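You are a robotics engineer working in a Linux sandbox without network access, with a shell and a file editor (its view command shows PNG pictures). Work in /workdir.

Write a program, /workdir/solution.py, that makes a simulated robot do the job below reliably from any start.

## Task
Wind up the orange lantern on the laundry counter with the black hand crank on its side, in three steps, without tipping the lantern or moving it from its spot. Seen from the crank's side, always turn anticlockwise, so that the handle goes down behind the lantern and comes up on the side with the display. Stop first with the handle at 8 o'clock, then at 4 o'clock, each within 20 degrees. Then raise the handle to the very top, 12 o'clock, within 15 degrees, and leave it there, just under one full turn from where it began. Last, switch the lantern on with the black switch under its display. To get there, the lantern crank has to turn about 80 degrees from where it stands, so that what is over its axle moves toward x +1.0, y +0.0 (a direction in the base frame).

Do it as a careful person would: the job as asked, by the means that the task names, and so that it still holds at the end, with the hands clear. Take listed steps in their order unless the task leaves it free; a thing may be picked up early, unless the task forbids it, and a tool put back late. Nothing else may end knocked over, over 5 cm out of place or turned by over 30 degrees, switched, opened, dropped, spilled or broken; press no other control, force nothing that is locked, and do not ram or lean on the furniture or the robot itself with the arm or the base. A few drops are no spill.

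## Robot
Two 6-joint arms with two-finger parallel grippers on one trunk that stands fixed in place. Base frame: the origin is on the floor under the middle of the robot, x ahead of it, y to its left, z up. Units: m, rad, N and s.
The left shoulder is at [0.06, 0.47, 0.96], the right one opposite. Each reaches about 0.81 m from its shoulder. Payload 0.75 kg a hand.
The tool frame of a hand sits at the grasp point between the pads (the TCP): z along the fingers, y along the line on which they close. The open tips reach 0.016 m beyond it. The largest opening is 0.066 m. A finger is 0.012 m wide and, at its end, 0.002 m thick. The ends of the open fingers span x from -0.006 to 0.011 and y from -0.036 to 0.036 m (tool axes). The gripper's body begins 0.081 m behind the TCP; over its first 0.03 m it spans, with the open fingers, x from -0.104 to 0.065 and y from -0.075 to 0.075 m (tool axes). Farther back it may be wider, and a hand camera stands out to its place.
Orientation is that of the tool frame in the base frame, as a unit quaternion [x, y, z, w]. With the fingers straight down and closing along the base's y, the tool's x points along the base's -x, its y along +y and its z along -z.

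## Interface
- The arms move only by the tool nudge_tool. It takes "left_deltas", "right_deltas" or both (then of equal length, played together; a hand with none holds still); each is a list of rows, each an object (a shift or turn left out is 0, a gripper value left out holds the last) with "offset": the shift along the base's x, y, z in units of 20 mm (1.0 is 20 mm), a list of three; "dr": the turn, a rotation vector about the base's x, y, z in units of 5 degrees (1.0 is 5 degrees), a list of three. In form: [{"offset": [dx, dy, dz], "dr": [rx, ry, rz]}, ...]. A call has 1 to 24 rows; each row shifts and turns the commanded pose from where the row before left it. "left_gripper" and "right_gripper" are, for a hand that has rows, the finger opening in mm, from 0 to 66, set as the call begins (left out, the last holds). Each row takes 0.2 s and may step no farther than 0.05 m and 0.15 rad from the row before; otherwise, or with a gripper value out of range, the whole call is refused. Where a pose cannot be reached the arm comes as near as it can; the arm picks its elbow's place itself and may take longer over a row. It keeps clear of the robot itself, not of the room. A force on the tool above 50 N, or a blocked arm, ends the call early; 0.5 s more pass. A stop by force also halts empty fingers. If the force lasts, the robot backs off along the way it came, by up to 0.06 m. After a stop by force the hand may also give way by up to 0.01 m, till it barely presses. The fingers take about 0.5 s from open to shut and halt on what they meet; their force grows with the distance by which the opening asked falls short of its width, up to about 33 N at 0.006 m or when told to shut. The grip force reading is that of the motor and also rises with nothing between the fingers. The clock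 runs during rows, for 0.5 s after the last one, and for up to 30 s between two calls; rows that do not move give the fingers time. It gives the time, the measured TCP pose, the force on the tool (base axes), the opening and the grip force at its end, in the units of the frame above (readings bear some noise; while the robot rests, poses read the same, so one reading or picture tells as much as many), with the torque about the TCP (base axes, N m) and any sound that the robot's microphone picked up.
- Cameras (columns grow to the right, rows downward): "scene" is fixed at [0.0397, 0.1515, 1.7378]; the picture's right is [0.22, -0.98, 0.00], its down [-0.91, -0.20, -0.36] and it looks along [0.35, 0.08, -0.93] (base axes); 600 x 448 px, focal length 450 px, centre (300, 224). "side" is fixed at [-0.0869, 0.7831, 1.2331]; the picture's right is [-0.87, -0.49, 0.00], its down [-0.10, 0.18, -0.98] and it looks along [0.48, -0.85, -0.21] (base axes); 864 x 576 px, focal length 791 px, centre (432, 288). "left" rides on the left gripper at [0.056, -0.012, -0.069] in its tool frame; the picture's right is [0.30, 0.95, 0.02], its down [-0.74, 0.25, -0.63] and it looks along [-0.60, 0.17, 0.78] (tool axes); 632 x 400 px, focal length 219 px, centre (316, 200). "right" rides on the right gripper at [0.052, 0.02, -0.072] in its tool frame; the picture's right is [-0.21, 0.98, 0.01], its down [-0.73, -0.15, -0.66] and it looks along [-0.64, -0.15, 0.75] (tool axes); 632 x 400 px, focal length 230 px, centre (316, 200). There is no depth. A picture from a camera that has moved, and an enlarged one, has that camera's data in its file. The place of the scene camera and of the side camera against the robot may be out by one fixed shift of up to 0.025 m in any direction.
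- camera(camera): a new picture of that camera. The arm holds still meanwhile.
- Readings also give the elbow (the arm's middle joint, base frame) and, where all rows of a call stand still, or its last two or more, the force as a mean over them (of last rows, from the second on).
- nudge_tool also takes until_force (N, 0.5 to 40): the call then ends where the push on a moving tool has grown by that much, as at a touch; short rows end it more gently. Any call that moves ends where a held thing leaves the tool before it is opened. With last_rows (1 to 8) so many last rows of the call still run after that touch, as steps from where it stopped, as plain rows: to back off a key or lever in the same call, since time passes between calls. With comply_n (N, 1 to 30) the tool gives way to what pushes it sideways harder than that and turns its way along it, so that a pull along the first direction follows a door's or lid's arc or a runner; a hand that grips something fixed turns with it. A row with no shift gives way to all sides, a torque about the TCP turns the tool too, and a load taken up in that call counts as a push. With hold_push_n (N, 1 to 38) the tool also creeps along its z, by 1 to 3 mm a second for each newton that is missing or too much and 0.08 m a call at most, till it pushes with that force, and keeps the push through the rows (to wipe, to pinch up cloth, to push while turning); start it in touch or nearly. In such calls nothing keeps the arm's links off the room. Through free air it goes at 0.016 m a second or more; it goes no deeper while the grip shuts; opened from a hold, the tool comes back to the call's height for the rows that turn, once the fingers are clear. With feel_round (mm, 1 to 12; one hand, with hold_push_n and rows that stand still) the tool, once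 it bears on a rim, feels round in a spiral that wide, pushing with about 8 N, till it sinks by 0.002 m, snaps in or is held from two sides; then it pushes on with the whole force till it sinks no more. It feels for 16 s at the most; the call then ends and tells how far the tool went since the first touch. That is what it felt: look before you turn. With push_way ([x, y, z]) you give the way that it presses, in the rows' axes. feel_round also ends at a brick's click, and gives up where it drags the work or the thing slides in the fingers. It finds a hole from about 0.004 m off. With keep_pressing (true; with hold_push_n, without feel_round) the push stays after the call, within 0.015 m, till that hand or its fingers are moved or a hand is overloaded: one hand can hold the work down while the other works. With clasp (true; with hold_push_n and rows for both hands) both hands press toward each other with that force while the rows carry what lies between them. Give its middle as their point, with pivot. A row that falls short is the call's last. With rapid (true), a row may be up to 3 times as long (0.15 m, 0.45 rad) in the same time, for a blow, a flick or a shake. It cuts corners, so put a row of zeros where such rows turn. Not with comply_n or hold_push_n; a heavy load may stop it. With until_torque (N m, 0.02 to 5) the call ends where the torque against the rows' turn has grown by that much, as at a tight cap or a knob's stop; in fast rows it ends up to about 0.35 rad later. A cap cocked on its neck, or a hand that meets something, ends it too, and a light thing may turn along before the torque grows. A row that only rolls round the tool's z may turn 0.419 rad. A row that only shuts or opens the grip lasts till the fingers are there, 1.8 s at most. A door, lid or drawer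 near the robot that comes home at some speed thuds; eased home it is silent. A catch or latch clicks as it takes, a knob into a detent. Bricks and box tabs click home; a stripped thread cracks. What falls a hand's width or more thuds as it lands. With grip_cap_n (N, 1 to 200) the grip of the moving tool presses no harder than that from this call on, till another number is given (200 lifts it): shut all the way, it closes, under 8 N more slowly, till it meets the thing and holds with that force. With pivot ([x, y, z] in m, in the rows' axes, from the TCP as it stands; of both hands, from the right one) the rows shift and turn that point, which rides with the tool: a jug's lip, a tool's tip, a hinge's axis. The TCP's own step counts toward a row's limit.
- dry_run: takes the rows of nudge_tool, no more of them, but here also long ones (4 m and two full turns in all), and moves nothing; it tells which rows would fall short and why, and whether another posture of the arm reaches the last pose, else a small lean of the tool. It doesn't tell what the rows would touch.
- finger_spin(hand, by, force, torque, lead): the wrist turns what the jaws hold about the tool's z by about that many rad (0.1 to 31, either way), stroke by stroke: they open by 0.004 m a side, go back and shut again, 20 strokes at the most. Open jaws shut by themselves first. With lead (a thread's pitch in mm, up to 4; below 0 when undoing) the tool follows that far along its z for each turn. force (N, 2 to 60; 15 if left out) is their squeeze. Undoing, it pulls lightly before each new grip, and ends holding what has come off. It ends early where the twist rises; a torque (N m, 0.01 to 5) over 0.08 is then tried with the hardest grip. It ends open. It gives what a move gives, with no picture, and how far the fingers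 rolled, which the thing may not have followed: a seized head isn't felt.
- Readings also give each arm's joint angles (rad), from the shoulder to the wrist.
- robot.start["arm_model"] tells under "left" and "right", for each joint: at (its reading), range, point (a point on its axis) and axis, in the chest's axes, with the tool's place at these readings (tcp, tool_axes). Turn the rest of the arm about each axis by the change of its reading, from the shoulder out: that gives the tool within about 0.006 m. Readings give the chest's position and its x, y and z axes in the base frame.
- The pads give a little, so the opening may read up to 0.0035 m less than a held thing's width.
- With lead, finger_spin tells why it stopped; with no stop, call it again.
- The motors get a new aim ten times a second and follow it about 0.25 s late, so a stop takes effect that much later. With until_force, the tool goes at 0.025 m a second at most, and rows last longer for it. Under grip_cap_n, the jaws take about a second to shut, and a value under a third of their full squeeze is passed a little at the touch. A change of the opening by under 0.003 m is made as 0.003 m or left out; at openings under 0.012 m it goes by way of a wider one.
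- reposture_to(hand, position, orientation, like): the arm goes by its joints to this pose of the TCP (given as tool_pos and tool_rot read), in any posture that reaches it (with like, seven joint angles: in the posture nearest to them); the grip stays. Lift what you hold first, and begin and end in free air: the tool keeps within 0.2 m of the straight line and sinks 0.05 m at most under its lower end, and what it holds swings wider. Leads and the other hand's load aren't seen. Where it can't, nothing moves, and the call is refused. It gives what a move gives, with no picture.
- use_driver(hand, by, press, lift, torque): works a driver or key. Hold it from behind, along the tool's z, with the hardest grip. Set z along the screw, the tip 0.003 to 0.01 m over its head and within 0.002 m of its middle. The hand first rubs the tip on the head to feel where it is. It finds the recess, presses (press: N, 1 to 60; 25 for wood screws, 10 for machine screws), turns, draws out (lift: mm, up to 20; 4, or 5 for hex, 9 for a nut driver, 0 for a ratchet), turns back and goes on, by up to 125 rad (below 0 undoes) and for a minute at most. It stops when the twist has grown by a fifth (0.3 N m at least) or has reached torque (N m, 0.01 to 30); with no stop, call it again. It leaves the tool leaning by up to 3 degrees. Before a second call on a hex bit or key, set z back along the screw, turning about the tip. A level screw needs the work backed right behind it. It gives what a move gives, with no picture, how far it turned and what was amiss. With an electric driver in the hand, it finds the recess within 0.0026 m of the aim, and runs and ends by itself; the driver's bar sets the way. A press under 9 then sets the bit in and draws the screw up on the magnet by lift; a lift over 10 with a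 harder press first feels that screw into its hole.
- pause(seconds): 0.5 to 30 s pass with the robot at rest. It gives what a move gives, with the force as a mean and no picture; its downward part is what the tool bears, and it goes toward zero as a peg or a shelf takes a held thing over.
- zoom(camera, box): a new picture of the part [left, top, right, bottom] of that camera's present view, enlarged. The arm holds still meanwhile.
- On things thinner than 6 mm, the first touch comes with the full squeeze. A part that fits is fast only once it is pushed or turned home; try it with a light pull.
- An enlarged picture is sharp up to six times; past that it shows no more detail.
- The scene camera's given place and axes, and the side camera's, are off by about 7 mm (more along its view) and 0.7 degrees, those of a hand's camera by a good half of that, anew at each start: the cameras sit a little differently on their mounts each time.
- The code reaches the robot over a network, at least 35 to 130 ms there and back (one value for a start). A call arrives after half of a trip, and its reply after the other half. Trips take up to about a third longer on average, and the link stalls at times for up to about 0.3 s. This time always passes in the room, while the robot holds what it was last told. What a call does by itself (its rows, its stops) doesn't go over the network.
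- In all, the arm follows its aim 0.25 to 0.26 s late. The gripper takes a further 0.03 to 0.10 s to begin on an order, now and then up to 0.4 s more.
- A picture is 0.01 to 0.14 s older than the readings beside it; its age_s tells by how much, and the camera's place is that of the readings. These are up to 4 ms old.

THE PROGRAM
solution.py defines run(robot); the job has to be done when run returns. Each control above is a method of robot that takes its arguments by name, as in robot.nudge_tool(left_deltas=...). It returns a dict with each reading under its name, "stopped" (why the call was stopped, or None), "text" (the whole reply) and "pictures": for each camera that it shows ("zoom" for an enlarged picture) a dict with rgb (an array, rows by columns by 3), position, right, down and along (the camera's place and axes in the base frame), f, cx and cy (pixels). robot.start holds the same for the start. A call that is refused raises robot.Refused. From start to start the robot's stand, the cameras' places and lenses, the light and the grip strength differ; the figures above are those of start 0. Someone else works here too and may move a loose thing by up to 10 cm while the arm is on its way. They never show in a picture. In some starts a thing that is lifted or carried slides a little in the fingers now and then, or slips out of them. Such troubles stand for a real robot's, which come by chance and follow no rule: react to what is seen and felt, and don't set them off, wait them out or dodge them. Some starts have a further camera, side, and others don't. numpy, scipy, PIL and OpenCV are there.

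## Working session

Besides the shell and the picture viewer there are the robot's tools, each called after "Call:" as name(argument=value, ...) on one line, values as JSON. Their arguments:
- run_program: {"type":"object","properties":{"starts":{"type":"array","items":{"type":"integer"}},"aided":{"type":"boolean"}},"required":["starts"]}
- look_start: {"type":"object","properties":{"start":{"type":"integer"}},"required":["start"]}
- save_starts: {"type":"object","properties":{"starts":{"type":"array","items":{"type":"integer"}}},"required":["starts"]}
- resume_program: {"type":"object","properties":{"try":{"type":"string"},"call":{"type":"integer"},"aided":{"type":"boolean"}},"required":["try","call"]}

Start 0 reads:
time_s: 0.0
left_tool_pos: [0.3215, 0.4155, 1.1789]
left_tool_rot: [0.0, 1.0, 0.002, -0.005]
left_contact_force: [0.9, -1.3, -0.3]
left_ft_torque: [0.01, 0.0, -0.04]
left_opening: 0.066
left_finger_force: 0.0
left_joint angles: [0.206, -0.223, 0.0, 1.408, -0.002, 1.969, 0.206]
left_elbow: [0.0519, 0.4722, 1.2661]
right_tool_pos: [0.2898, -0.0166, 1.0692]
right_tool_rot: [-0.001, 1.0, -0.007, -0.003]
right_contact_force: [0.9, 0.2, -0.3]
right_ft_torque: [0.02, 0.02, 0.0]
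right_opening: 0.066
right_finger_force: 0.0
right_joint angles: [1.101, 0.665, 0.0, 0.531, 0.0, 1.962, 1.1]
right_elbow: [0.1651, -0.2628, 1.1592]
chest position: [-0.0, -0.0, 0.96]
chest axes: [[1.0, 0.0, 0.0], [0.0, 1.0, 0.0], [0.0, 0.0, 1.0]]
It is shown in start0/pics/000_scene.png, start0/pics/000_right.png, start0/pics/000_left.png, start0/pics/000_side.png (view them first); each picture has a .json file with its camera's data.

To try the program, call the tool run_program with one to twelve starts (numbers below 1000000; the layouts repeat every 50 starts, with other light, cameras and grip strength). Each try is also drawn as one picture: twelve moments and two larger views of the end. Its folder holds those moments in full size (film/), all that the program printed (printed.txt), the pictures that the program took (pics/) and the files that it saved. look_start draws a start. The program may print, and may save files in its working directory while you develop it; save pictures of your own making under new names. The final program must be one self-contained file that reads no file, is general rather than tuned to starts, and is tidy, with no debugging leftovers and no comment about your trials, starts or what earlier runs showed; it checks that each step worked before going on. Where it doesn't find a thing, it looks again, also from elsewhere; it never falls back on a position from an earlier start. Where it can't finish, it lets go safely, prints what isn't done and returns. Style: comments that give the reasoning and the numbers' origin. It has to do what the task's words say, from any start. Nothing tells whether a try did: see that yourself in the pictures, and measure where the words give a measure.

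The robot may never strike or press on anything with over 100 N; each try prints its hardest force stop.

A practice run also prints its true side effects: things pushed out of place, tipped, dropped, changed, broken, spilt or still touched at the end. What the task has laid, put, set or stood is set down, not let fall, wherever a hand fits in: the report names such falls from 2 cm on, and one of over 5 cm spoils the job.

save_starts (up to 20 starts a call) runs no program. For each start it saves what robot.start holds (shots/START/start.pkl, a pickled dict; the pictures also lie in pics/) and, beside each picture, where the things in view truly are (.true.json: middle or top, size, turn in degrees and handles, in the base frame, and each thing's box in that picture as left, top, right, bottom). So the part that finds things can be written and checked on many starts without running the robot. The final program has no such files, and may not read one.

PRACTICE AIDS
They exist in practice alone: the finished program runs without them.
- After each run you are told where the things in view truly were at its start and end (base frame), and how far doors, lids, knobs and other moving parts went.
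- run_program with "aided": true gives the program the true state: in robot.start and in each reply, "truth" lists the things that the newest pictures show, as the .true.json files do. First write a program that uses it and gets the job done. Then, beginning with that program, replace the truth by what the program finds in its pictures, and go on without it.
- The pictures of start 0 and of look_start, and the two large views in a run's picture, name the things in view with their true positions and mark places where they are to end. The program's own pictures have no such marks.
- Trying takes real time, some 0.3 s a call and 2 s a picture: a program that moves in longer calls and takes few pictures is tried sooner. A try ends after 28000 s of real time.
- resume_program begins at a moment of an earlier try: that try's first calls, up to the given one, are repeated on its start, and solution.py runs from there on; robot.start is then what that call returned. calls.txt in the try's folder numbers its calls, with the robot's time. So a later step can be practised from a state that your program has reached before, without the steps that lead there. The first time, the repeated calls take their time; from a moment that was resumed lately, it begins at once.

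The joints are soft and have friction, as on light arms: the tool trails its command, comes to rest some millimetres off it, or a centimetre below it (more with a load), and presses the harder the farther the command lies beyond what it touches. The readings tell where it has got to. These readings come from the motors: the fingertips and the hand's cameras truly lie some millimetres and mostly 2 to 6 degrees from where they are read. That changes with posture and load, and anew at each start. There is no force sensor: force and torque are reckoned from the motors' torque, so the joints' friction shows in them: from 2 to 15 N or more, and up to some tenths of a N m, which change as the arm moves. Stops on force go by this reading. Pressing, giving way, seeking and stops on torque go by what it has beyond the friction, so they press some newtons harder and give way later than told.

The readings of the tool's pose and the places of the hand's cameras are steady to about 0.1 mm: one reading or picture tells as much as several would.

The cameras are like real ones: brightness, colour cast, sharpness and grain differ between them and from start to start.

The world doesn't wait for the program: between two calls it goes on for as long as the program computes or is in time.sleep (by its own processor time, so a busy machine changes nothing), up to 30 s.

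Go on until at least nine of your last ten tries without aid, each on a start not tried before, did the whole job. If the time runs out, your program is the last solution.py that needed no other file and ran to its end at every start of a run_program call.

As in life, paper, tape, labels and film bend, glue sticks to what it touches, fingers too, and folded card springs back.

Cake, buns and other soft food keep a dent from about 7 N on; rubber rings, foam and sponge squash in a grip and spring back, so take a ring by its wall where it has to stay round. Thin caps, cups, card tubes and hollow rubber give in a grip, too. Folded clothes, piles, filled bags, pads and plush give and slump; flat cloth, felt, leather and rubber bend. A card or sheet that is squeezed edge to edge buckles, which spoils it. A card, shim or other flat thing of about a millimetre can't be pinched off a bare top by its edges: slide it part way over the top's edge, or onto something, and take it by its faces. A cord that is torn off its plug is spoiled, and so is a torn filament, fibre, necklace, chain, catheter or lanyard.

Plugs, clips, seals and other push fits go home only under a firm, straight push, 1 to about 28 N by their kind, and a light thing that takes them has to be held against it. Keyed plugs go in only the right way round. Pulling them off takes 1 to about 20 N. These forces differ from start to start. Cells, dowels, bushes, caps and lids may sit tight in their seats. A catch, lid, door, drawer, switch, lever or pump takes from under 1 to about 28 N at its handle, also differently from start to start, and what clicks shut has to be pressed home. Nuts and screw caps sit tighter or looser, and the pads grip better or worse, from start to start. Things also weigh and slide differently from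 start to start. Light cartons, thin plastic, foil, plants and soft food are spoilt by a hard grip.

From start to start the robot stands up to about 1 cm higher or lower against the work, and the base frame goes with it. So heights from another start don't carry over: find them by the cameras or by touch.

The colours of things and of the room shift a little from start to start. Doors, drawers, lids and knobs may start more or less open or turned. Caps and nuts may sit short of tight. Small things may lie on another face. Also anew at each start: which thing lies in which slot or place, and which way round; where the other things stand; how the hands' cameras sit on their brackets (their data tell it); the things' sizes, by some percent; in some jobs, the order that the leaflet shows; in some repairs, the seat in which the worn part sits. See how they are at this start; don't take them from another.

```bash
cd /workdir; ls -laR . | head -50; cat start0/pics/*.json
```

```text
.:
total 16
drwxr-xr-x  4 agent agent 4096 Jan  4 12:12 .
drwxr-xr-x 22 root  root  4096 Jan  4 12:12 ..
drwxr-xr-x  2 agent agent 4096 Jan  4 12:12 pics
drwxr-xr-x  3 agent agent 4096 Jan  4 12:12 start0

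./pics:
total 8
drwxr-xr-x 2 agent agent 4096 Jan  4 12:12 .
drwxr-xr-x 4 agent agent 4096 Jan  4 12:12 ..

./start0:
total 12
drwxr-xr-x 3 agent agent 4096 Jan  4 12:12 .
drwxr-xr-x 4 agent agent 4096 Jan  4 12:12 ..
drwxr-xr-x 2 agent agent 4096 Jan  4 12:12 pics

./start0/pics:
total 1748
drwxr-xr-x 2 agent agent   4096 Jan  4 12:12 .
drwxr-xr-x 3 agent agent   4096 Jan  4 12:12 ..
-rw-r--r-- 1 agent agent    198 Jan  1  1970 000_left.json
-rw-r--r-- 1 agent agent 358344 Jan  1  1970 000_left.png
-rw-r--r-- 1 agent agent    200 Jan  1  1970 000_right.json
-rw-r--r-- 1 agent agent 353552 Jan  1  1970 000_right.png
-rw-r--r-- 1 agent agent    198 Jan  1  1970 000_scene.json
-rw-r--r-- 1 agent agent 386685 Jan  1  1970 000_scene.png
-rw-r--r-- 1 agent agent    200 Jan  1  1970 000_side.json
-rw-r--r-- 1 agent agent 655575 Jan  1  1970 000_side.png
{"position": [0.2676, 0.4026, 1.2481], "right": [-0.3016, 0.9533, -0.016], "down": [0.7457, 0.2463, 0.6191], "along": [0.5942, 0.1748, -0.7852], "f": 218.8, "cx": 316.0, "cy": 200.0, "age_s": 0.017}{"position": [0.2392, 0.0032, 1.1407], "right": [0.2137, 0.9765, -0.0293], "down": [0.7376, -0.1416, 0.6601], "along": [0.6405, -0.1627, -0.7505], "f": 229.8, "cx": 316.0, "cy": 200.0, "age_s": 0.023}{"position": [0.0397, 0.1515, 1.7378], "right": [0.2154, -0.9765, 0.0], "down": [-0.9126, -0.2013, -0.3558], "along": [0.3474, 0.0766, -0.9346], "f": 449.5, "cx": 300.0, "cy": 224.0, "age_s": 0.034}{"position": [-0.0869, 0.7831, 1.2331], "right": [-0.8725, -0.4887, 0.0], "down": [-0.1023, 0.1827, -0.9778], "along": [0.4778, -0.8531, -0.2094], "f": 791.3, "cx": 432.0, "cy": 288.0, "age_s": 0.049}
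```

View /workdir/start0/pics/000_scene.png

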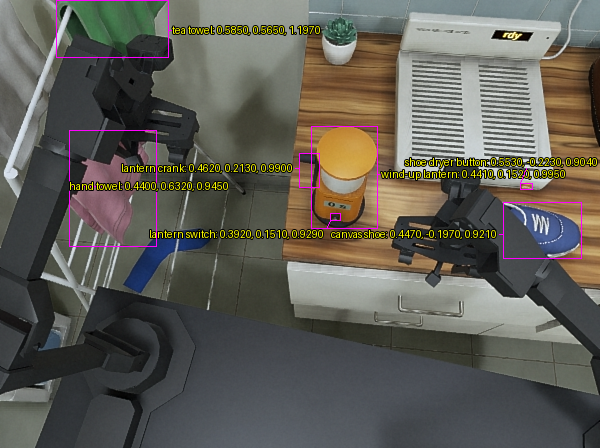

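View /workdir/start0/pics/000_side.png

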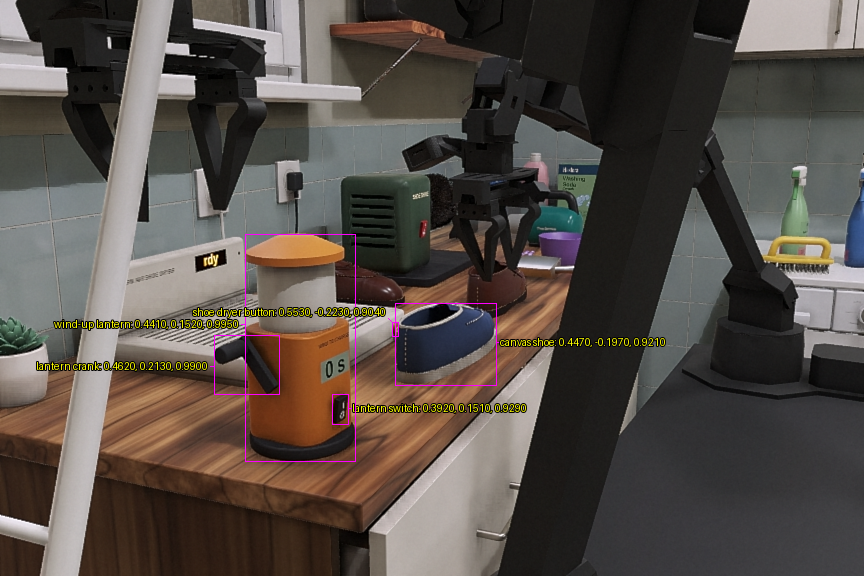

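View /workdir/start0/pics/000_right.png

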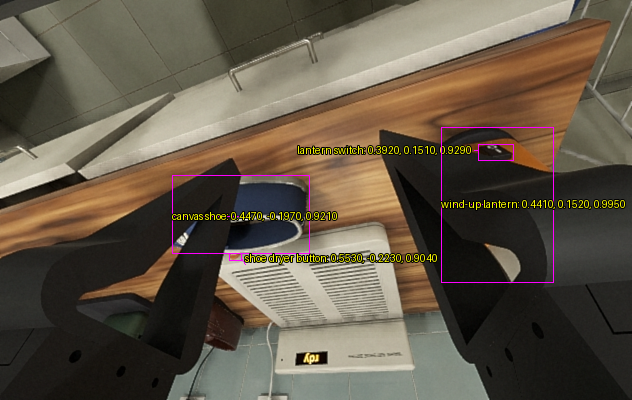

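View /workdir/start0/pics/000_left.png

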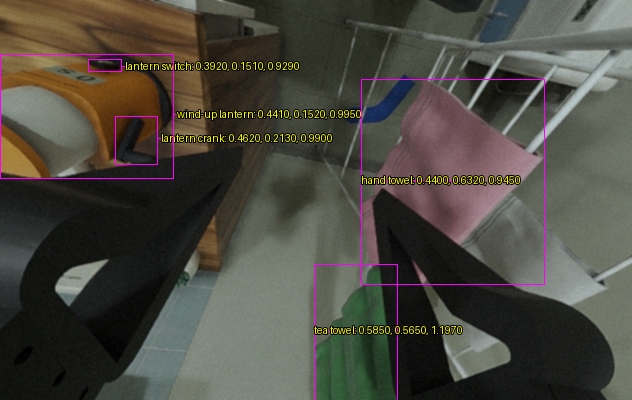

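Call:
save_starts(starts=[0,1,2,3,4,5,6,7,8,9,10,11,12,13,14,15,16,17,18,19])

```text
shots/0: start.pkl, pics/000_scene.true.json, pics/000_right.true.json, pics/000_left.true.json, pics/000_side.true.json
shots/1: start.pkl, pics/000_scene.true.json, pics/000_right.true.json, pics/000_left.true.json, pics/000_side.true.json
shots/2: start.pkl, pics/000_scene.true.json, pics/000_right.true.json, pics/000_left.true.json, pics/000_side.true.json
shots/3: start.pkl, pics/000_scene.true.json, pics/000_right.true.json, pics/000_left.true.json, pics/000_side.true.json
shots/4: start.pkl, pics/000_scene.true.json, pics/000_right.true.json, pics/000_left.true.json, pics/000_side.true.json
shots/5: start.pkl, pics/000_scene.true.json, pics/000_right.true.json, pics/000_left.true.json, pics/000_side.true.json
shots/6: start.pkl, pics/000_scene.true.json, pics/000_right.true.json, pics/000_left.true.json, pics/000_side.true.json
shots/7: start.pkl, pics/000_scene.true.json, pics/000_right.true.json, pics/000_left.true.json, pics/000_side.true.json
shots/8: start.pkl, pics/000_scene.true.json, pics/000_right.true.json, pics/000_left.true.json, pics/000_side.true.json
shots/9: start.pkl, pics/000_scene.true.json, pics/000_right.true.json, pics/000_left.true.json, pics/000_side.true.json
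shots/10: start.pkl, pics/000_scene.true.json, pics/000_right.true.json, pics/000_left.true.json, pics/000_side.true.json
shots/11: start.pkl, pics/000_scene.true.json, pics/000_right.true.json, pics/000_left.true.json, pics/000_side.true.json
shots/12: start.pkl, pics/000_scene.true.json, pics/000_right.true.json, pics/000_left.true.json, pics/000_side.true.json
shots/13: start.pkl, pics/000_scene.true.json, pics/000_right.true.json, pics/000_left.true.json, pics/000_side.true.json
shots/14: start.pkl, pics/000_scene.true.json, pics/000_right.true.json, pics/000_left.true.json, pics/000_side.true.json
shots/15: start.pkl, pics/000_scene.true.json, pics/000_right.true.json, pics/000_left.true.json, pics/000_side.true.json
shots/16: start.pkl, pics/000_scene.true.json, pics/000_right.true.json, pics/000_left.true.json, pics/000_side.true.json
shots/17: start.pkl, pics/000_scene.true.json, pics/000_right.true.json, pics/000_left.true.json, pics/000_side.true.json
shots/18: start.pkl, pics/000_scene.true.json, pics/000_right.true.json, pics/000_left.true.json, pics/000_side.true.json
shots/19: start.pkl, pics/000_scene.true.json, pics/000_right.true.json, pics/000_left.true.json, pics/000_side.true.json
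```

```bash
cd /workdir; ls -R shots/0 shots/1; cat shots/0/pics/*scene.true.json; nproc; free -g; python3 -c "
import pickle,pprint
d=pickle.load(open('shots/0/start.pkl','rb'))
for k,v in d.items():
    if k!='pictures': print(k); pprint.pprint(v)
"; python3 -m pip list 2>/dev/null
```

```text
shots/0:
pics
start.pkl

shots/0/pics:
000_left.json
000_left.png
000_left.true.json
000_right.json
000_right.png
000_right.true.json
000_scene.json
000_scene.png
000_scene.true.json
000_side.json
000_side.png
000_side.true.json

shots/1:
pics
start.pkl

shots/1/pics:
000_left.json
000_left.png
000_left.true.json
000_right.json
000_right.png
000_right.true.json
000_scene.json
000_scene.png
000_scene.true.json
000_side.json
000_side.png
000_side.true.json
{"time_s": 0.0, "things": [{"name": "lantern crank", "centre": [0.462, 0.213, 0.99], "handles": [[0.469, 0.224, 0.998]], "moves": "turns", "axis": [-0.02, 1.0, 0.0], "pivot": [0.44, 0.202, 0.964], "now": 40.0, "shut_open": [0.0, 360.0], "box": [299, 153, 319, 187]}, {"name": "lantern switch", "centre": [0.392, 0.151, 0.929], "handles": [[0.387, 0.151, 0.936]], "moves": "turns", "axis": [-0.02, 1.0, 0.0], "pivot": [0.393, 0.151, 0.929], "now": -10.0, "shut_open": [-10.0, 10.0], "box": [330, 213, 340, 220]}, {"name": "wind-up lantern", "centre": [0.441, 0.152, 0.995], "size": [0.112, 0.112, 0.222], "yaw": -89.0, "tilt": 0, "foot_top_z": [0.884, 1.106], "box": [311, 126, 377, 228]}, {"name": "canvas shoe", "centre": [0.447, -0.197, 0.921], "size": [0.096, 0.277, 0.074], "yaw": 4.0, "tilt": 0, "foot_top_z": [0.884, 0.958], "box": [503, 202, 581, 258]}, {"name": "tea towel", "centre": [0.585, 0.565, 1.197], "corners": [[0.722, 0.596, 1.227], [0.452, 0.57, 1.21], [0.441, 0.543, 1.12], [0.723, 0.565, 1.286]], "top_z": 1.304, "own_corners":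 [[0.442, 0.545, 1.095], [0.715, 0.563, 1.104], [0.721, 0.594, 1.096], [0.451, 0.565, 1.106]], "lies_open": 0.12, "box": [56, 0, 168, 57]}, {"name": "hand towel", "centre": [0.44, 0.632, 0.945], "corners": [[0.603, 0.668, 1.063], [0.282, 0.636, 0.89], [0.272, 0.59, 0.827], [0.608, 0.638, 1.068]], "top_z": 1.071, "own_corners": [[0.272, 0.59, 0.827], [0.591, 0.638, 0.817], [0.601, 0.655, 0.849], [0.285, 0.638, 0.829]], "lies_open": 0.12, "box": [69, 130, 156, 246]}, {"name": "shoe dryer button", "centre": [0.553, -0.223, 0.904], "handles": [[0.551, -0.223, 0.904]], "moves": "slides", "axis": [0.99, 0.12, 0.0], "now": -0.0, "shut_open": [0.0, 0.003], "box": [520, 183, 532, 189]}]}2
               total        used        free      shared  buff/cache   available
Mem:               3           0           3           0           0           3
Swap:              0           0           0
stopped
None
text
('time_s: 0.0\n'
 'left_tool_pos: [0.3215, 0.4155, 1.1789]\n'
 'left_tool_rot: [0.0, 1.0, 0.002, -0.005]\n'
 'left_contact_force: [0.9, -1.3, -0.3]\n'
 'left_ft_torque: [0.01, 0.0, -0.04]\n'
 'left_opening: 0.066\n'
 'left_finger_force: 0.0\n'
 'left_joint angles: [0.206, -0.223, 0.0, 1.408, -0.002, 1.969, 0.206]\n'
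 'left_elbow: [0.0519, 0.4722, 1.2661]\n'
 'right_tool_pos: [0.2898, -0.0166, 1.0692]\n'
 'right_tool_rot: [-0.001, 1.0, -0.007, -0.003]\n'
 'right_contact_force: [0.9, 0.2, -0.3]\n'
 'right_ft_torque: [0.02, 0.02, 0.0]\n'
 'right_opening: 0.066\n'
 'right_finger_force: 0.0\n'
 'right_joint angles: [1.101, 0.665, 0.0, 0.531, 0.0, 1.962, 1.1]\n'
 'right_elbow: [0.1651, -0.2628, 1.1592]\n'
 'chest position: [-0.0, -0.0, 0.96]\n'
 'chest axes: [[1.0, 0.0, 0.0], [0.0, 1.0, 0.0], [0.0, 0.0, 1.0]]')
time_s
0.0
left_tool_pos
[0.3215, 0.4155, 1.1789]
left_tool_rot
[0.0, 1.0, 0.002, -0.005]
left_contact_force
[0.9, -1.3, -0.3]
left_ft_torque
[0.01, 0.0, -0.04]
left_opening
0.066
left_finger_force
0.0
left_joint angles
[0.206, -0.223, 0.0, 1.408, -0.002, 1.969, 0.206]
left_elbow
[0.0519, 0.4722, 1.2661]
right_tool_pos
[0.2898, -0.0166, 1.0692]
right_tool_rot
[-0.001, 1.0, -0.007, -0.003]
right_contact_force
[0.9, 0.2, -0.3]
right_ft_torque
[0.02, 0.02, 0.0]
right_opening
0.066
right_finger_force
0.0
right_joint angles
[1.101, 0.665, 0.0, 0.531, 0.0, 1.962, 1.1]
right_elbow
[0.1651, -0.2628, 1.1592]
chest position
[-0.0, -0.0, 0.96]
chest axes
[[1.0, 0.0, 0.0], [0.0, 1.0, 0.0], [0.0, 0.0, 1.0]]
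arm_model
{'left': {'at': [0.20665, -0.22375, 0.0, 1.40866, -0.00157, 1.96803, 0.20525],
          'axis': [[0.0, 0.0, -1.0],
                   [0.2051, 0.9787, 0.0],
                   [0.0, 0.0, 0.0],
                   [0.2051, 0.9787, 0.0],
                   [-0.9068, 0.1901, -0.3763],
                   [0.2045, 0.9789, 0.0015],
                   [0.011, -0.0038, 0.9999]],
          'point': [[0.06, 0.47, -0.048],
                    [0.06, 0.47, 0.0],
                    [0.06, 0.47, 0.0],
                    [0.0517, 0.4717, 0.3057],
                    [0.2331, 0.4337, 0.381],
                    [0.3237, 0.4147, 0.4186],
                    [0.3226, 0.4151, 0.3139]],
          'range': [[-3.05433, 3.05433],
                    [-1.81514, 1.22173],
                    [0.0, 0.0],
                    [0.03491, 3.10669],
                    [-3.05433, 3.05433],
                    [-1.8326, 2.19911],
                    [-3.05433, 3.05433]],
          'slides': [False, False, False, False, False, False, False],
          'tcp': [0.3216, 0.4155, 0.2189],
          'tool_axes': [[-0.9999, -0.0001, 0.0102],
                        [-0.0001, 1.0, 0.0038],
                        [-0.0102, 0.0038, -0.9999]]},
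 'right': {'at': [1.10148, 0.66567, 0.0, 0.53075, 0.00087, 1.9614, 1.09991],
           'axis': [[0.0, 0.0, 1.0],
                    [-0.8919, 0.4523, 0.0],
                    [0.0, 0.0, 0.0],
                    [-0.8919, 0.4523, 0.0],
                    [0.4209, 0.8301, 0.3658],
                    [-0.892, 0.452, 0.0008],
                    [-0.008, -0.0141, -0.9999]],
           'point': [[0.06, -0.47, -0.0481],
                     [0.06, -0.47, 0.0],
                     [0.06, -0.47, 0.0],
                     [0.165, -0.263, 0.1992],
                     [0.2492, -0.097, 0.2723],
                     [0.2913, -0.014, 0.3089],
                     [0.2904, -0.0154, 0.2042]],
           'range': [[-3.05433, 3.05433],
                     [-1.81514, 1.22173],
                     [0.0, 0.0],
                     [0.03491, 3.10669],
                     [-3.05433, 3.05433],
                     [-1.8326, 2.19911],
                     [-3.05433, 3.05433]],
           'slides': [False, False, False, False, False, False, False],
           'tcp': [0.2897, -0.0168, 0.1092],
           'tool_axes': [[-1.0, -0.0011, 0.0072],
                         [-0.0012, 0.9999, -0.0141],
                         [-0.0072, -0.0141, -0.9999]]}}
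```

Call:
save_starts(starts=[20,21,22,23,24,25,26,27,28,29])

```text
shots/20: start.pkl, pics/000_scene.true.json, pics/000_right.true.json, pics/000_left.true.json, pics/000_side.true.json
shots/21: start.pkl, pics/000_scene.true.json, pics/000_right.true.json, pics/000_left.true.json, pics/000_side.true.json
shots/22: start.pkl, pics/000_scene.true.json, pics/000_right.true.json, pics/000_left.true.json, pics/000_side.true.json
shots/23: start.pkl, pics/000_scene.true.json, pics/000_right.true.json, pics/000_left.true.json, pics/000_side.true.json
shots/24: start.pkl, pics/000_scene.true.json, pics/000_right.true.json, pics/000_left.true.json, pics/000_side.true.json
shots/25: start.pkl, pics/000_scene.true.json, pics/000_right.true.json, pics/000_left.true.json, pics/000_side.true.json
shots/26: start.pkl, pics/000_scene.true.json, pics/000_right.true.json, pics/000_left.true.json, pics/000_side.true.json
shots/27: start.pkl, pics/000_scene.true.json, pics/000_right.true.json, pics/000_left.true.json, pics/000_side.true.json
shots/28: start.pkl, pics/000_scene.true.json, pics/000_right.true.json, pics/000_left.true.json, pics/000_side.true.json
shots/29: start.pkl, pics/000_scene.true.json, pics/000_right.true.json, pics/000_left.true.json, pics/000_side.true.json
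```

```bash
cd /workdir; cat > summ.py <<'E'
import json,pickle,glob,os,sys
for s in sorted(int(x) for x in os.listdir('shots')):
    d=pickle.load(open(f'shots/{s}/start.pkl','rb'))
    th={}
    for f in glob.glob(f'shots/{s}/pics/*.true.json'):
        for t in json.load(open(f))['things']: th[t['name']]=t
    L=th['wind-up lantern'];C=th.get('lantern crank');S=th.get('lantern switch')
    print(s,L['centre'],L['size'],L['yaw'],L['foot_top_z'],'crank',C['pivot'],C['handles'],C['now'],C['axis'],'sw',S['pivot'],S['handles'],S['now'])
    print('    ',d['left_tool_pos'],d['right_tool_pos'],list(d['pictures']), d['pictures']['scene']['position'],d['pictures']['scene']['f'],[ (k,v['centre']) for k,v in th.items() if 'lantern' not in k])
E
python3 summ.py; python3 -c "
import cv2,numpy,scipy,sys;print(cv2.__version__,numpy.__version__,scipy.__version__,sys.version)
from PIL import Image
for cam,n in (('scene',4),('side',4)):
    ims=[Image.open(f'shots/{s}/pics/000_{cam}.png') for s in range(12)]
    w,h=ims[0].size
    M=Image.new('RGB',(w*n,h*3))
    for i,im in enumerate(ims): M.paste(im,(i%n*w,i//n*h))
    M.thumbnail((2000,2000));M.save(f'pics/m_{cam}.png')
"
```

```text
0 [0.441, 0.152, 0.995] [0.112, 0.112, 0.222] -89.0 [0.884, 1.106] crank [0.44, 0.202, 0.964] [[0.469, 0.224, 0.998]] 40.0 [-0.02, 1.0, 0.0] sw [0.393, 0.151, 0.929] [[0.387, 0.151, 0.936]] -10.0
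     [0.3215, 0.4155, 1.1789] [0.2898, -0.0166, 1.0692] ['scene', 'right', 'left', 'side'] [0.0397 0.1515 1.7378] 449.5 [('canvas shoe', [0.447, -0.197, 0.921]), ('tea towel', [0.585, 0.565, 1.197]), ('hand towel', [0.44, 0.632, 0.945]), ('shoe dryer button', [0.553, -0.223, 0.904])]
1 [0.48, 0.047, 0.985] [0.112, 0.112, 0.222] -94.0 [0.874, 1.096] crank [0.483, 0.097, 0.954] [[0.514, 0.117, 0.989]] 40.0 [0.08, 1.0, 0.0] sw [0.432, 0.051, 0.919] [[0.425, 0.051, 0.927]] -10.0
     [0.3622, 0.2696, 1.0617] [0.2862, -0.0461, 1.0596] ['scene', 'right', 'left', 'side'] [0.3304 0.1852 1.7705] 587.0 [('canvas shoe', [0.411, -0.297, 0.911]), ('hand towel', [0.571, 0.517, 0.936]), ('tea towel', [0.699, 0.421, 1.188])]
2 [0.447, 0.104, 0.986] [0.112, 0.112, 0.222] -37.0 [0.875, 1.097] crank [0.408, 0.134, 0.955] [[0.407, 0.17, 0.989]] 40.0 [-0.8, 0.6, 0.0] sw [0.418, 0.065, 0.92] [[0.415, 0.06, 0.927]] -10.0
     [0.293, 0.1994, 1.1434] [0.2895, -0.0222, 1.0608] ['scene', 'right', 'left', 'side'] [0.3356 0.0803 1.7615] 615.4 [('canvas shoe', [0.469, -0.239, 0.912]), ('shoe dryer button', [0.575, -0.266, 0.895])]
3 [0.455, 0.078, 0.989] [0.112, 0.112, 0.222] -91.0 [0.878, 1.1] crank [0.456, 0.128, 0.958] [[0.485, 0.149, 0.992]] 40.0 [0.02, 1.0, 0.0] sw [0.407, 0.079, 0.923] [[0.401, 0.079, 0.93]] -10.0
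     [0.3913, 0.2652, 1.0653] [0.2838, -0.0586, 1.064] ['scene', 'right', 'left', 'side'] [0.1431 0.1129 1.7638] 436.2 [('canvas shoe', [0.448, -0.257, 0.915]), ('hand towel', [0.49, 0.571, 0.939]), ('tea towel', [0.63, 0.495, 1.192]), ('shoe dryer button', [0.552, -0.289, 0.898])]
4 [0.459, 0.062, 0.984] [0.112, 0.112, 0.222] -41.0 [0.873, 1.095] crank [0.422, 0.095, 0.953] [[0.424, 0.132, 0.987]] 40.0 [-0.75, 0.66, 0.0] sw [0.428, 0.026, 0.918] [[0.424, 0.021, 0.925]] -10.0
     [0.2789, 0.219, 1.1427] [0.2856, -0.0509, 1.059] ['scene', 'right', 'left', 'side'] [0.5377 0.1689 1.7052] 522.5 [('canvas shoe', [0.418, -0.27, 0.91]), ('shoe dryer button', [0.519, -0.312, 0.893])]
5 [0.396, 0.046, 0.998] [0.112, 0.112, 0.222] -96.0 [0.887, 1.109] crank [0.402, 0.096, 0.967] [[0.433, 0.115, 1.001]] 40.0 [0.11, 0.99, 0.0] sw [0.349, 0.052, 0.932] [[0.342, 0.052, 0.939]] -10.0
     [0.3058, 0.1783, 1.0745] [0.2787, -0.0804, 1.0733] ['scene', 'right', 'left', 'side'] [0.2154 0.1875 1.7818] 598.2 [('canvas shoe', [0.334, -0.285, 0.924]), ('shoe dryer button', [0.433, -0.331, 0.907]), ('hand towel', [0.481, 0.53, 0.948]), ('tea towel', [0.61, 0.437, 1.201]), ('shoe dryer', [0.607, -0.233, 0.957])]
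6 [0.464, 0.08, 0.988] [0.112, 0.112, 0.222] -126.0 [0.877, 1.099] crank [0.494, 0.12, 0.957] [[0.53, 0.121, 0.992]] 40.0 [0.59, 0.81, 0.0] sw [0.426, 0.108, 0.922] [[0.421, 0.112, 0.93]] -10.0
     [0.2948, 0.1969, 1.1339] [0.2811, -0.0702, 1.0631] ['scene', 'right', 'left', 'side'] [0.3918 0.1338 1.7645] 615.4 [('canvas shoe', [0.471, -0.258, 0.914]), ('shoe dryer button', [0.576, -0.285, 0.897])]
7 [0.483, 0.072, 1.001] [0.112, 0.112, 0.222] -36.0 [0.89, 1.112] crank [0.442, 0.102, 0.97] [[0.442, 0.138, 1.004]] 40.0 [-0.81, 0.59, 0.0] sw [0.454, 0.033, 0.935] [[0.45, 0.028, 0.942]] -10.0
     [0.3512, 0.2278, 1.0776] [0.2817, -0.0692, 1.0759] ['scene', 'right', 'left', 'side'] [0.2771 0.1185 1.7663] 615.4 [('canvas shoe', [0.461, -0.284, 0.927]), ('hand towel', [0.521, 0.542, 0.951])]
8 [0.394, 0.04, 0.992] [0.112, 0.112, 0.222] -45.0 [0.881, 1.103] crank [0.359, 0.075, 0.961] [[0.364, 0.111, 0.995]] 40.0 [-0.7, 0.71, 0.0] sw [0.36, 0.006, 0.926] [[0.356, 0.001, 0.933]] -10.0
     [0.2615, 0.127, 1.0978] [0.282, -0.0688, 1.0669] ['scene', 'right', 'left', 'side'] [0.3432 0.0059 1.7629] 615.4 [('canvas shoe', [0.354, -0.327, 0.918]), ('shoe dryer', [0.604, -0.266, 0.951])]
9 [0.504, -0.01, 0.987] [0.112, 0.112, 0.222] -89.0 [0.876, 1.098] crank [0.503, 0.04, 0.956] [[0.532, 0.062, 0.991]] 40.0 [-0.02, 1.0, 0.0] sw [0.456, -0.011, 0.921] [[0.45, -0.011, 0.929]] -10.0
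     [0.3061, 0.1782, 1.0635] [0.2719, -0.1014, 1.0635] ['scene', 'right', 'left', 'side'] [0.2718 0.1487 1.7669] 615.4 [('canvas shoe', [0.471, -0.35, 0.913]), ('hand towel', [0.557, 0.474, 0.938]), ('shoe dryer button', [0.573, -0.388, 0.896])]
10 [0.443, -0.011, 0.994] [0.112, 0.112, 0.222] -51.0 [0.883, 1.105] crank [0.411, 0.028, 0.963] [[0.42, 0.063, 0.998]] 40.0 [-0.63, 0.78, 0.0] sw [0.405, -0.041, 0.928] [[0.4, -0.045, 0.936]] -10.0
     [0.3131, 0.166, 1.1088] [0.2649, -0.1184, 1.0703] ['scene', 'right', 'left', 'side'] [0.2723 0.0896 1.7605] 615.4 [('canvas shoe', [0.388, -0.348, 0.92]), ('hand towel', [0.566, 0.462, 0.945]), ('tea towel', [0.692, 0.364, 1.197])]
11 [0.41, 0.09, 0.994] [0.112, 0.112, 0.222] -93.0 [0.883, 1.105] crank [0.412, 0.14, 0.963] [[0.442, 0.161, 0.997]] 40.0 [0.05, 1.0, 0.0] sw [0.362, 0.093, 0.928] [[0.355, 0.093, 0.935]] -10.0
     [0.2798, 0.2179, 1.129] [0.2886, -0.0288, 1.0679] ['scene', 'right', 'left', 'side'] [0.0257 0.0337 1.7447] 449.5 [('canvas shoe', [0.385, -0.242, 0.92]), ('shoe dryer button', [0.487, -0.279, 0.903]), ('tea towel', [0.599, 0.501, 1.197]), ('hand towel', [0.462, 0.583, 0.944]), ('shoe dryer', [0.653, -0.167, 0.953])]
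12 [0.437, 0.099, 0.987] [0.112, 0.112, 0.222] -139.0 [0.876, 1.098] crank [0.475, 0.132, 0.956] [[0.51, 0.124, 0.991]] 40.0 [0.76, 0.65, 0.0] sw [0.406, 0.136, 0.921] [[0.401, 0.141, 0.929]] -10.0
     [0.3648, 0.2811, 1.064] [0.2888, -0.0314, 1.0625] ['scene', 'right', 'left', 'side'] [0.3222 0.1904 1.7626] 615.4 [('hand towel', [0.489, 0.572, 0.938]), ('canvas shoe', [0.42, -0.287, 0.913]), ('tea towel', [0.625, 0.49, 1.19])]
13 [0.485, -0.095, 0.991] [0.112, 0.112, 0.222] -141.0 [0.88, 1.102] crank [0.524, -0.064, 0.96] [[0.559, -0.073, 0.995]] 40.0 [0.78, 0.63, 0.0] sw [0.455, -0.058, 0.925] [[0.451, -0.053, 0.933]] -10.0
     [0.2747, 0.0923, 1.0668] [0.2938, -0.1986, 1.1053] ['scene', 'right', 'left', 'side'] [0.4979 0.1305 1.735 ] 598.9 [('canvas shoe', [0.421, -0.443, 0.917]), ('shoe dryer button', [0.519, -0.49, 0.9]), ('hand towel', [0.583, 0.37, 0.942])]
14 [0.43, 0.092, 0.985] [0.112, 0.112, 0.222] -87.0 [0.874, 1.096] crank [0.428, 0.142, 0.954] [[0.456, 0.166, 0.989]] 40.0 [-0.05, 1.0, 0.0] sw [0.382, 0.09, 0.919] [[0.376, 0.09, 0.927]] -10.0
     [0.2678, 0.2314, 1.1575] [0.2853, -0.0505, 1.0598] ['scene', 'right', 'left', 'side'] [0.1876 0.1415 1.7746] 609.4 [('canvas shoe', [0.385, -0.249, 0.911]), ('shoe dryer button', [0.486, -0.291, 0.894]), ('shoe dryer', [0.657, -0.185, 0.944]), ('tea towel', [0.631, 0.484, 1.188])]
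15 [0.391, 0.115, 0.993] [0.112, 0.112, 0.222] -95.0 [0.882, 1.104] crank [0.396, 0.165, 0.962] [[0.426, 0.184, 0.997]] 40.0 [0.09, 1.0, 0.0] sw [0.343, 0.119, 0.927] [[0.337, 0.119, 0.935]] -10.0
     [0.3795, 0.4571, 1.1067] [0.395, -0.4712, 1.0352] ['scene', 'right', 'left', 'side'] [0.1171 0.1154 1.958 ] 500.6 [('left loafer', [0.389, -0.583, 0.919]), ('hand towel', [0.459, 0.59, 0.944]), ('tea towel', [0.593, 0.504, 1.196]), ('shoe dryer button', [0.456, -0.272, 0.902]), ('canvas shoe', [0.355, -0.232, 0.919]), ('right loafer', [0.679, -0.496, 0.919]), ('shoe polisher switch', [0.592, -0.717, 0.992]), ('bead scoop', [0.354, -0.831, 0.903]), ('shoe polisher', [0.655, -0.816, 0.992]), ('shoe dryer', [0.626, -0.165, 0.952])]
16 [0.416, 0.092, 0.995] [0.112, 0.112, 0.222] -86.0 [0.884, 1.106] crank [0.412, 0.142, 0.964] [[0.439, 0.166, 0.999]] 40.0 [-0.07, 1.0, 0.0] sw [0.368, 0.089, 0.929] [[0.362, 0.088, 0.937]] -10.0
     [0.2692, 0.2313, 1.1543] [0.289, -0.0276, 1.0702] ['scene', 'right', 'left', 'side'] [0.0805 0.2165 1.7545] 615.4 [('canvas shoe', [0.407, -0.257, 0.921]), ('shoe dryer button', [0.511, -0.291, 0.904]), ('tea towel', [0.601, 0.492, 1.198]), ('hand towel', [0.461, 0.57, 0.946])]
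17 [0.395, 0.117, 0.991] [0.112, 0.112, 0.222] -137.0 [0.88, 1.102] crank [0.432, 0.151, 0.96] [[0.468, 0.145, 0.994]] 40.0 [0.74, 0.68, 0.0] sw [0.363, 0.153, 0.925] [[0.359, 0.157, 0.932]] -10.0
     [0.3034, 0.2891, 1.1435] [0.3953, -0.4693, 1.036] ['scene', 'right', 'left', 'side'] [0.2553 0.1376 2.2017] 615.4 [('left loafer', [0.455, -0.577, 0.917]), ('canvas shoe', [0.392, -0.231, 0.917]), ('shoe dryer button', [0.496, -0.262, 0.9]), ('right loafer', [0.736, -0.467, 0.917]), ('tea towel', [0.568, 0.523, 1.194]), ('hand towel', [0.427, 0.597, 0.941]), ('bead scoop', [0.441, -0.827, 0.901]), ('shoe polisher', [0.739, -0.788, 0.99])]
18 [0.45, 0.058, 0.996] [0.112, 0.112, 0.222] -40.0 [0.885, 1.107] crank [0.412, 0.09, 0.965] [[0.414, 0.127, 1.0]] 40.0 [-0.76, 0.64, 0.0] sw [0.42, 0.021, 0.93] [[0.415, 0.016, 0.938]] -10.0
     [0.2894, 0.2052, 1.1116] [0.2845, -0.0562, 1.072] ['scene', 'right', 'left', 'side'] [0.2669 0.1396 1.7642] 615.4 [('canvas shoe', [0.425, -0.281, 0.922]), ('hand towel', [0.478, 0.547, 0.947]), ('tea towel', [0.618, 0.469, 1.199])]
19 [0.442, 0.026, 0.999] [0.112, 0.112, 0.222] -97.0 [0.888, 1.11] crank [0.448, 0.076, 0.968] [[0.479, 0.095, 1.003]] 40.0 [0.12, 0.99, 0.0] sw [0.394, 0.032, 0.933] [[0.388, 0.033, 0.941]] -10.0
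     [0.3111, 0.1695, 1.0757] [0.2828, -0.0658, 1.0748] ['scene', 'right', 'left', 'side'] [0.0199 0.1319 1.735 ] 514.0 [('canvas shoe', [0.383, -0.309, 0.925]), ('shoe dryer button', [0.481, -0.356, 0.908]), ('hand towel', [0.538, 0.505, 0.95])]
20 [0.435, 0.079, 0.985] [0.112, 0.112, 0.222] -147.0 [0.874, 1.096] crank [0.477, 0.106, 0.954] [[0.511, 0.094, 0.988]] 40.0 [0.84, 0.54, 0.0] sw [0.409, 0.12, 0.919] [[0.406, 0.125, 0.926]] -10.0
     [0.3371, 0.2477, 1.062] [0.2879, -0.0328, 1.059] ['scene', 'right', 'left', 'side'] [0.4582 0.1416 1.7402] 615.4 [('canvas shoe', [0.378, -0.263, 0.911]), ('shoe dryer button', [0.476, -0.312, 0.894]), ('hand towel', [0.55, 0.548, 0.935]), ('tea towel', [0.677, 0.451, 1.188])]
21 [0.479, 0.056, 0.982] [0.112, 0.112, 0.222] -93.0 [0.871, 1.093] crank [0.481, 0.105, 0.951] [[0.512, 0.126, 0.986]] 40.0 [0.06, 1.0, 0.0] sw [0.431, 0.058, 0.916] [[0.424, 0.059, 0.924]] -10.0
     [0.3435, 0.2394, 1.0805] [0.2836, -0.0611, 1.0578] ['scene', 'right', 'left', 'side'] [0.3603 0.1912 1.7673] 608.6 [('canvas shoe', [0.417, -0.282, 0.908]), ('hand towel', [0.556, 0.535, 0.933]), ('shoe dryer button', [0.516, -0.326, 0.891]), ('tea towel', [0.687, 0.444, 1.185])]
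22 [0.482, 0.008, 0.999] [0.112, 0.112, 0.222] -46.0 [0.888, 1.11] crank [0.447, 0.044, 0.968] [[0.453, 0.08, 1.002]] 40.0 [-0.69, 0.72, 0.0] sw [0.447, -0.025, 0.933] [[0.443, -0.03, 0.94]] -10.0
     [0.2603, 0.1288, 1.0743] [0.2671, -0.1126, 1.0742] ['scene', 'right', 'left', 'side'] [0.1575 0.0669 1.7558] 615.4 [('canvas shoe', [0.426, -0.328, 0.925]), ('shoe dryer button', [0.525, -0.373, 0.908])]
23 [0.44, 0.149, 0.984] [0.112, 0.112, 0.222] -83.0 [0.873, 1.095] crank [0.434, 0.199, 0.953] [[0.46, 0.224, 0.988]] 40.0 [-0.12, 0.99, 0.0] sw [0.392, 0.143, 0.918] [[0.386, 0.143, 0.926]] -10.0
     [0.2919, 0.3339, 1.0822] [0.3952, -0.4709, 1.0358] ['scene', 'right', 'left', 'side'] [0.1301 0.1109 1.8473] 430.3 [('left loafer', [0.51, -0.547, 0.91]), ('canvas shoe', [0.445, -0.201, 0.91]), ('shoe dryer button', [0.55, -0.232, 0.893]), ('hand towel', [0.476, 0.627, 0.935]), ('bead scoop', [0.497, -0.797, 0.894]), ('shoe polisher switch', [0.724, -0.663, 0.983]), ('right loafer', [0.791, -0.435, 0.91]), ('tea towel', [0.617, 0.553, 1.187])]
24 [0.417, 0.155, 0.985] [0.112, 0.112, 0.222] -91.0 [0.874, 1.096] crank [0.418, 0.205, 0.954] [[0.447, 0.226, 0.989]] 40.0 [0.02, 1.0, 0.0] sw [0.369, 0.156, 0.919] [[0.363, 0.156, 0.927]] -10.0
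     [0.2685, 0.3728, 1.1386] [0.2896, -0.0014, 1.0605] ['scene', 'right', 'left', 'side'] [0.3549 0.1359 1.7692] 499.4 [('canvas shoe', [0.427, -0.175, 0.911]), ('shoe dryer button', [0.532, -0.202, 0.894]), ('tea towel', [0.568, 0.585, 1.188]), ('hand towel', [0.424, 0.653, 0.936])]
25 [0.47, 0.11, 0.997] [0.112, 0.112, 0.222] -35.0 [0.886, 1.108] crank [0.429, 0.139, 0.966] [[0.428, 0.175, 1.001]] 40.0 [-0.82, 0.58, 0.0] sw [0.443, 0.071, 0.931] [[0.439, 0.065, 0.939]] -10.0
     [0.2772, 0.221, 1.1622] [0.2886, -0.0307, 1.0713] ['scene', 'right', 'left', 'side'] [ 0.2523 -0.1106  2.1071] 615.4 [('canvas shoe', [0.462, -0.243, 0.923]), ('shoe dryer button', [0.566, -0.273, 0.906])]
26 [0.442, 0.08, 0.983] [0.112, 0.112, 0.222] -138.0 [0.872, 1.094] crank [0.479, 0.113, 0.952] [[0.515, 0.107, 0.987]] 40.0 [0.75, 0.67, 0.0] sw [0.41, 0.116, 0.917] [[0.405, 0.121, 0.925]] -10.0
     [0.3616, 0.3027, 1.0604] [0.2865, -0.0449, 1.0587] ['scene', 'right', 'left', 'side'] [0.3612 0.247  1.7582] 615.4 [('hand towel', [0.473, 0.563, 0.934]), ('canvas shoe', [0.445, -0.265, 0.909]), ('tea towel', [0.614, 0.49, 1.186]), ('shoe dryer button', [0.55, -0.296, 0.892])]
27 [0.424, 0.024, 1.0] [0.112, 0.112, 0.222] -142.0 [0.889, 1.111] crank [0.463, 0.055, 0.969] [[0.498, 0.046, 1.004]] 40.0 [0.79, 0.62, 0.0] sw [0.394, 0.062, 0.934] [[0.39, 0.067, 0.942]] -10.0
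     [0.3481, 0.233, 1.0766] [0.2826, -0.0632, 1.0756] ['scene', 'right', 'left', 'side'] [0.3631 0.1021 1.7819] 615.4 [('canvas shoe', [0.361, -0.307, 0.926]), ('hand towel', [0.536, 0.503, 0.951]), ('shoe dryer button', [0.459, -0.356, 0.909]), ('tea towel', [0.663, 0.406, 1.203]), ('shoe dryer', [0.637, -0.264, 0.959])]
28 [0.452, 0.076, 0.995] [0.112, 0.112, 0.222] -125.0 [0.884, 1.106] crank [0.481, 0.117, 0.964] [[0.517, 0.119, 0.998]] 40.0 [0.57, 0.82, 0.0] sw [0.413, 0.103, 0.929] [[0.408, 0.107, 0.936]] -10.0
     [0.3954, 0.2765, 1.071] [0.2863, -0.0446, 1.0695] ['scene', 'right', 'left', 'side'] [0.3203 0.176  1.7812] 615.4 [('canvas shoe', [0.455, -0.256, 0.921]), ('hand towel', [0.486, 0.572, 0.945]), ('tea towel', [0.627, 0.498, 1.197]), ('shoe dryer button', [0.56, -0.287, 0.904])]
29 [0.454, 0.053, 0.995] [0.112, 0.112, 0.222] -92.0 [0.884, 1.106] crank [0.456, 0.103, 0.964] [[0.486, 0.124, 0.998]] 40.0 [0.03, 1.0, 0.0] sw [0.406, 0.054, 0.929] [[0.4, 0.055, 0.936]] -10.0
     [0.3552, 0.2202, 1.0712] [0.2862, -0.0477, 1.0691] ['scene', 'right', 'left', 'side'] [0.1155 0.1063 1.7632] 457.4 [('canvas shoe', [0.449, -0.279, 0.921]), ('hand towel', [0.499, 0.548, 0.945]), ('tea towel', [0.639, 0.471, 1.198]), ('shoe dryer button', [0.553, -0.313, 0.904])]
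4.12.0 2.3.5 1.16.1 3.13.15 (main, Aug  5 2026, 12:25:43) [GCC 15.3.0]
```

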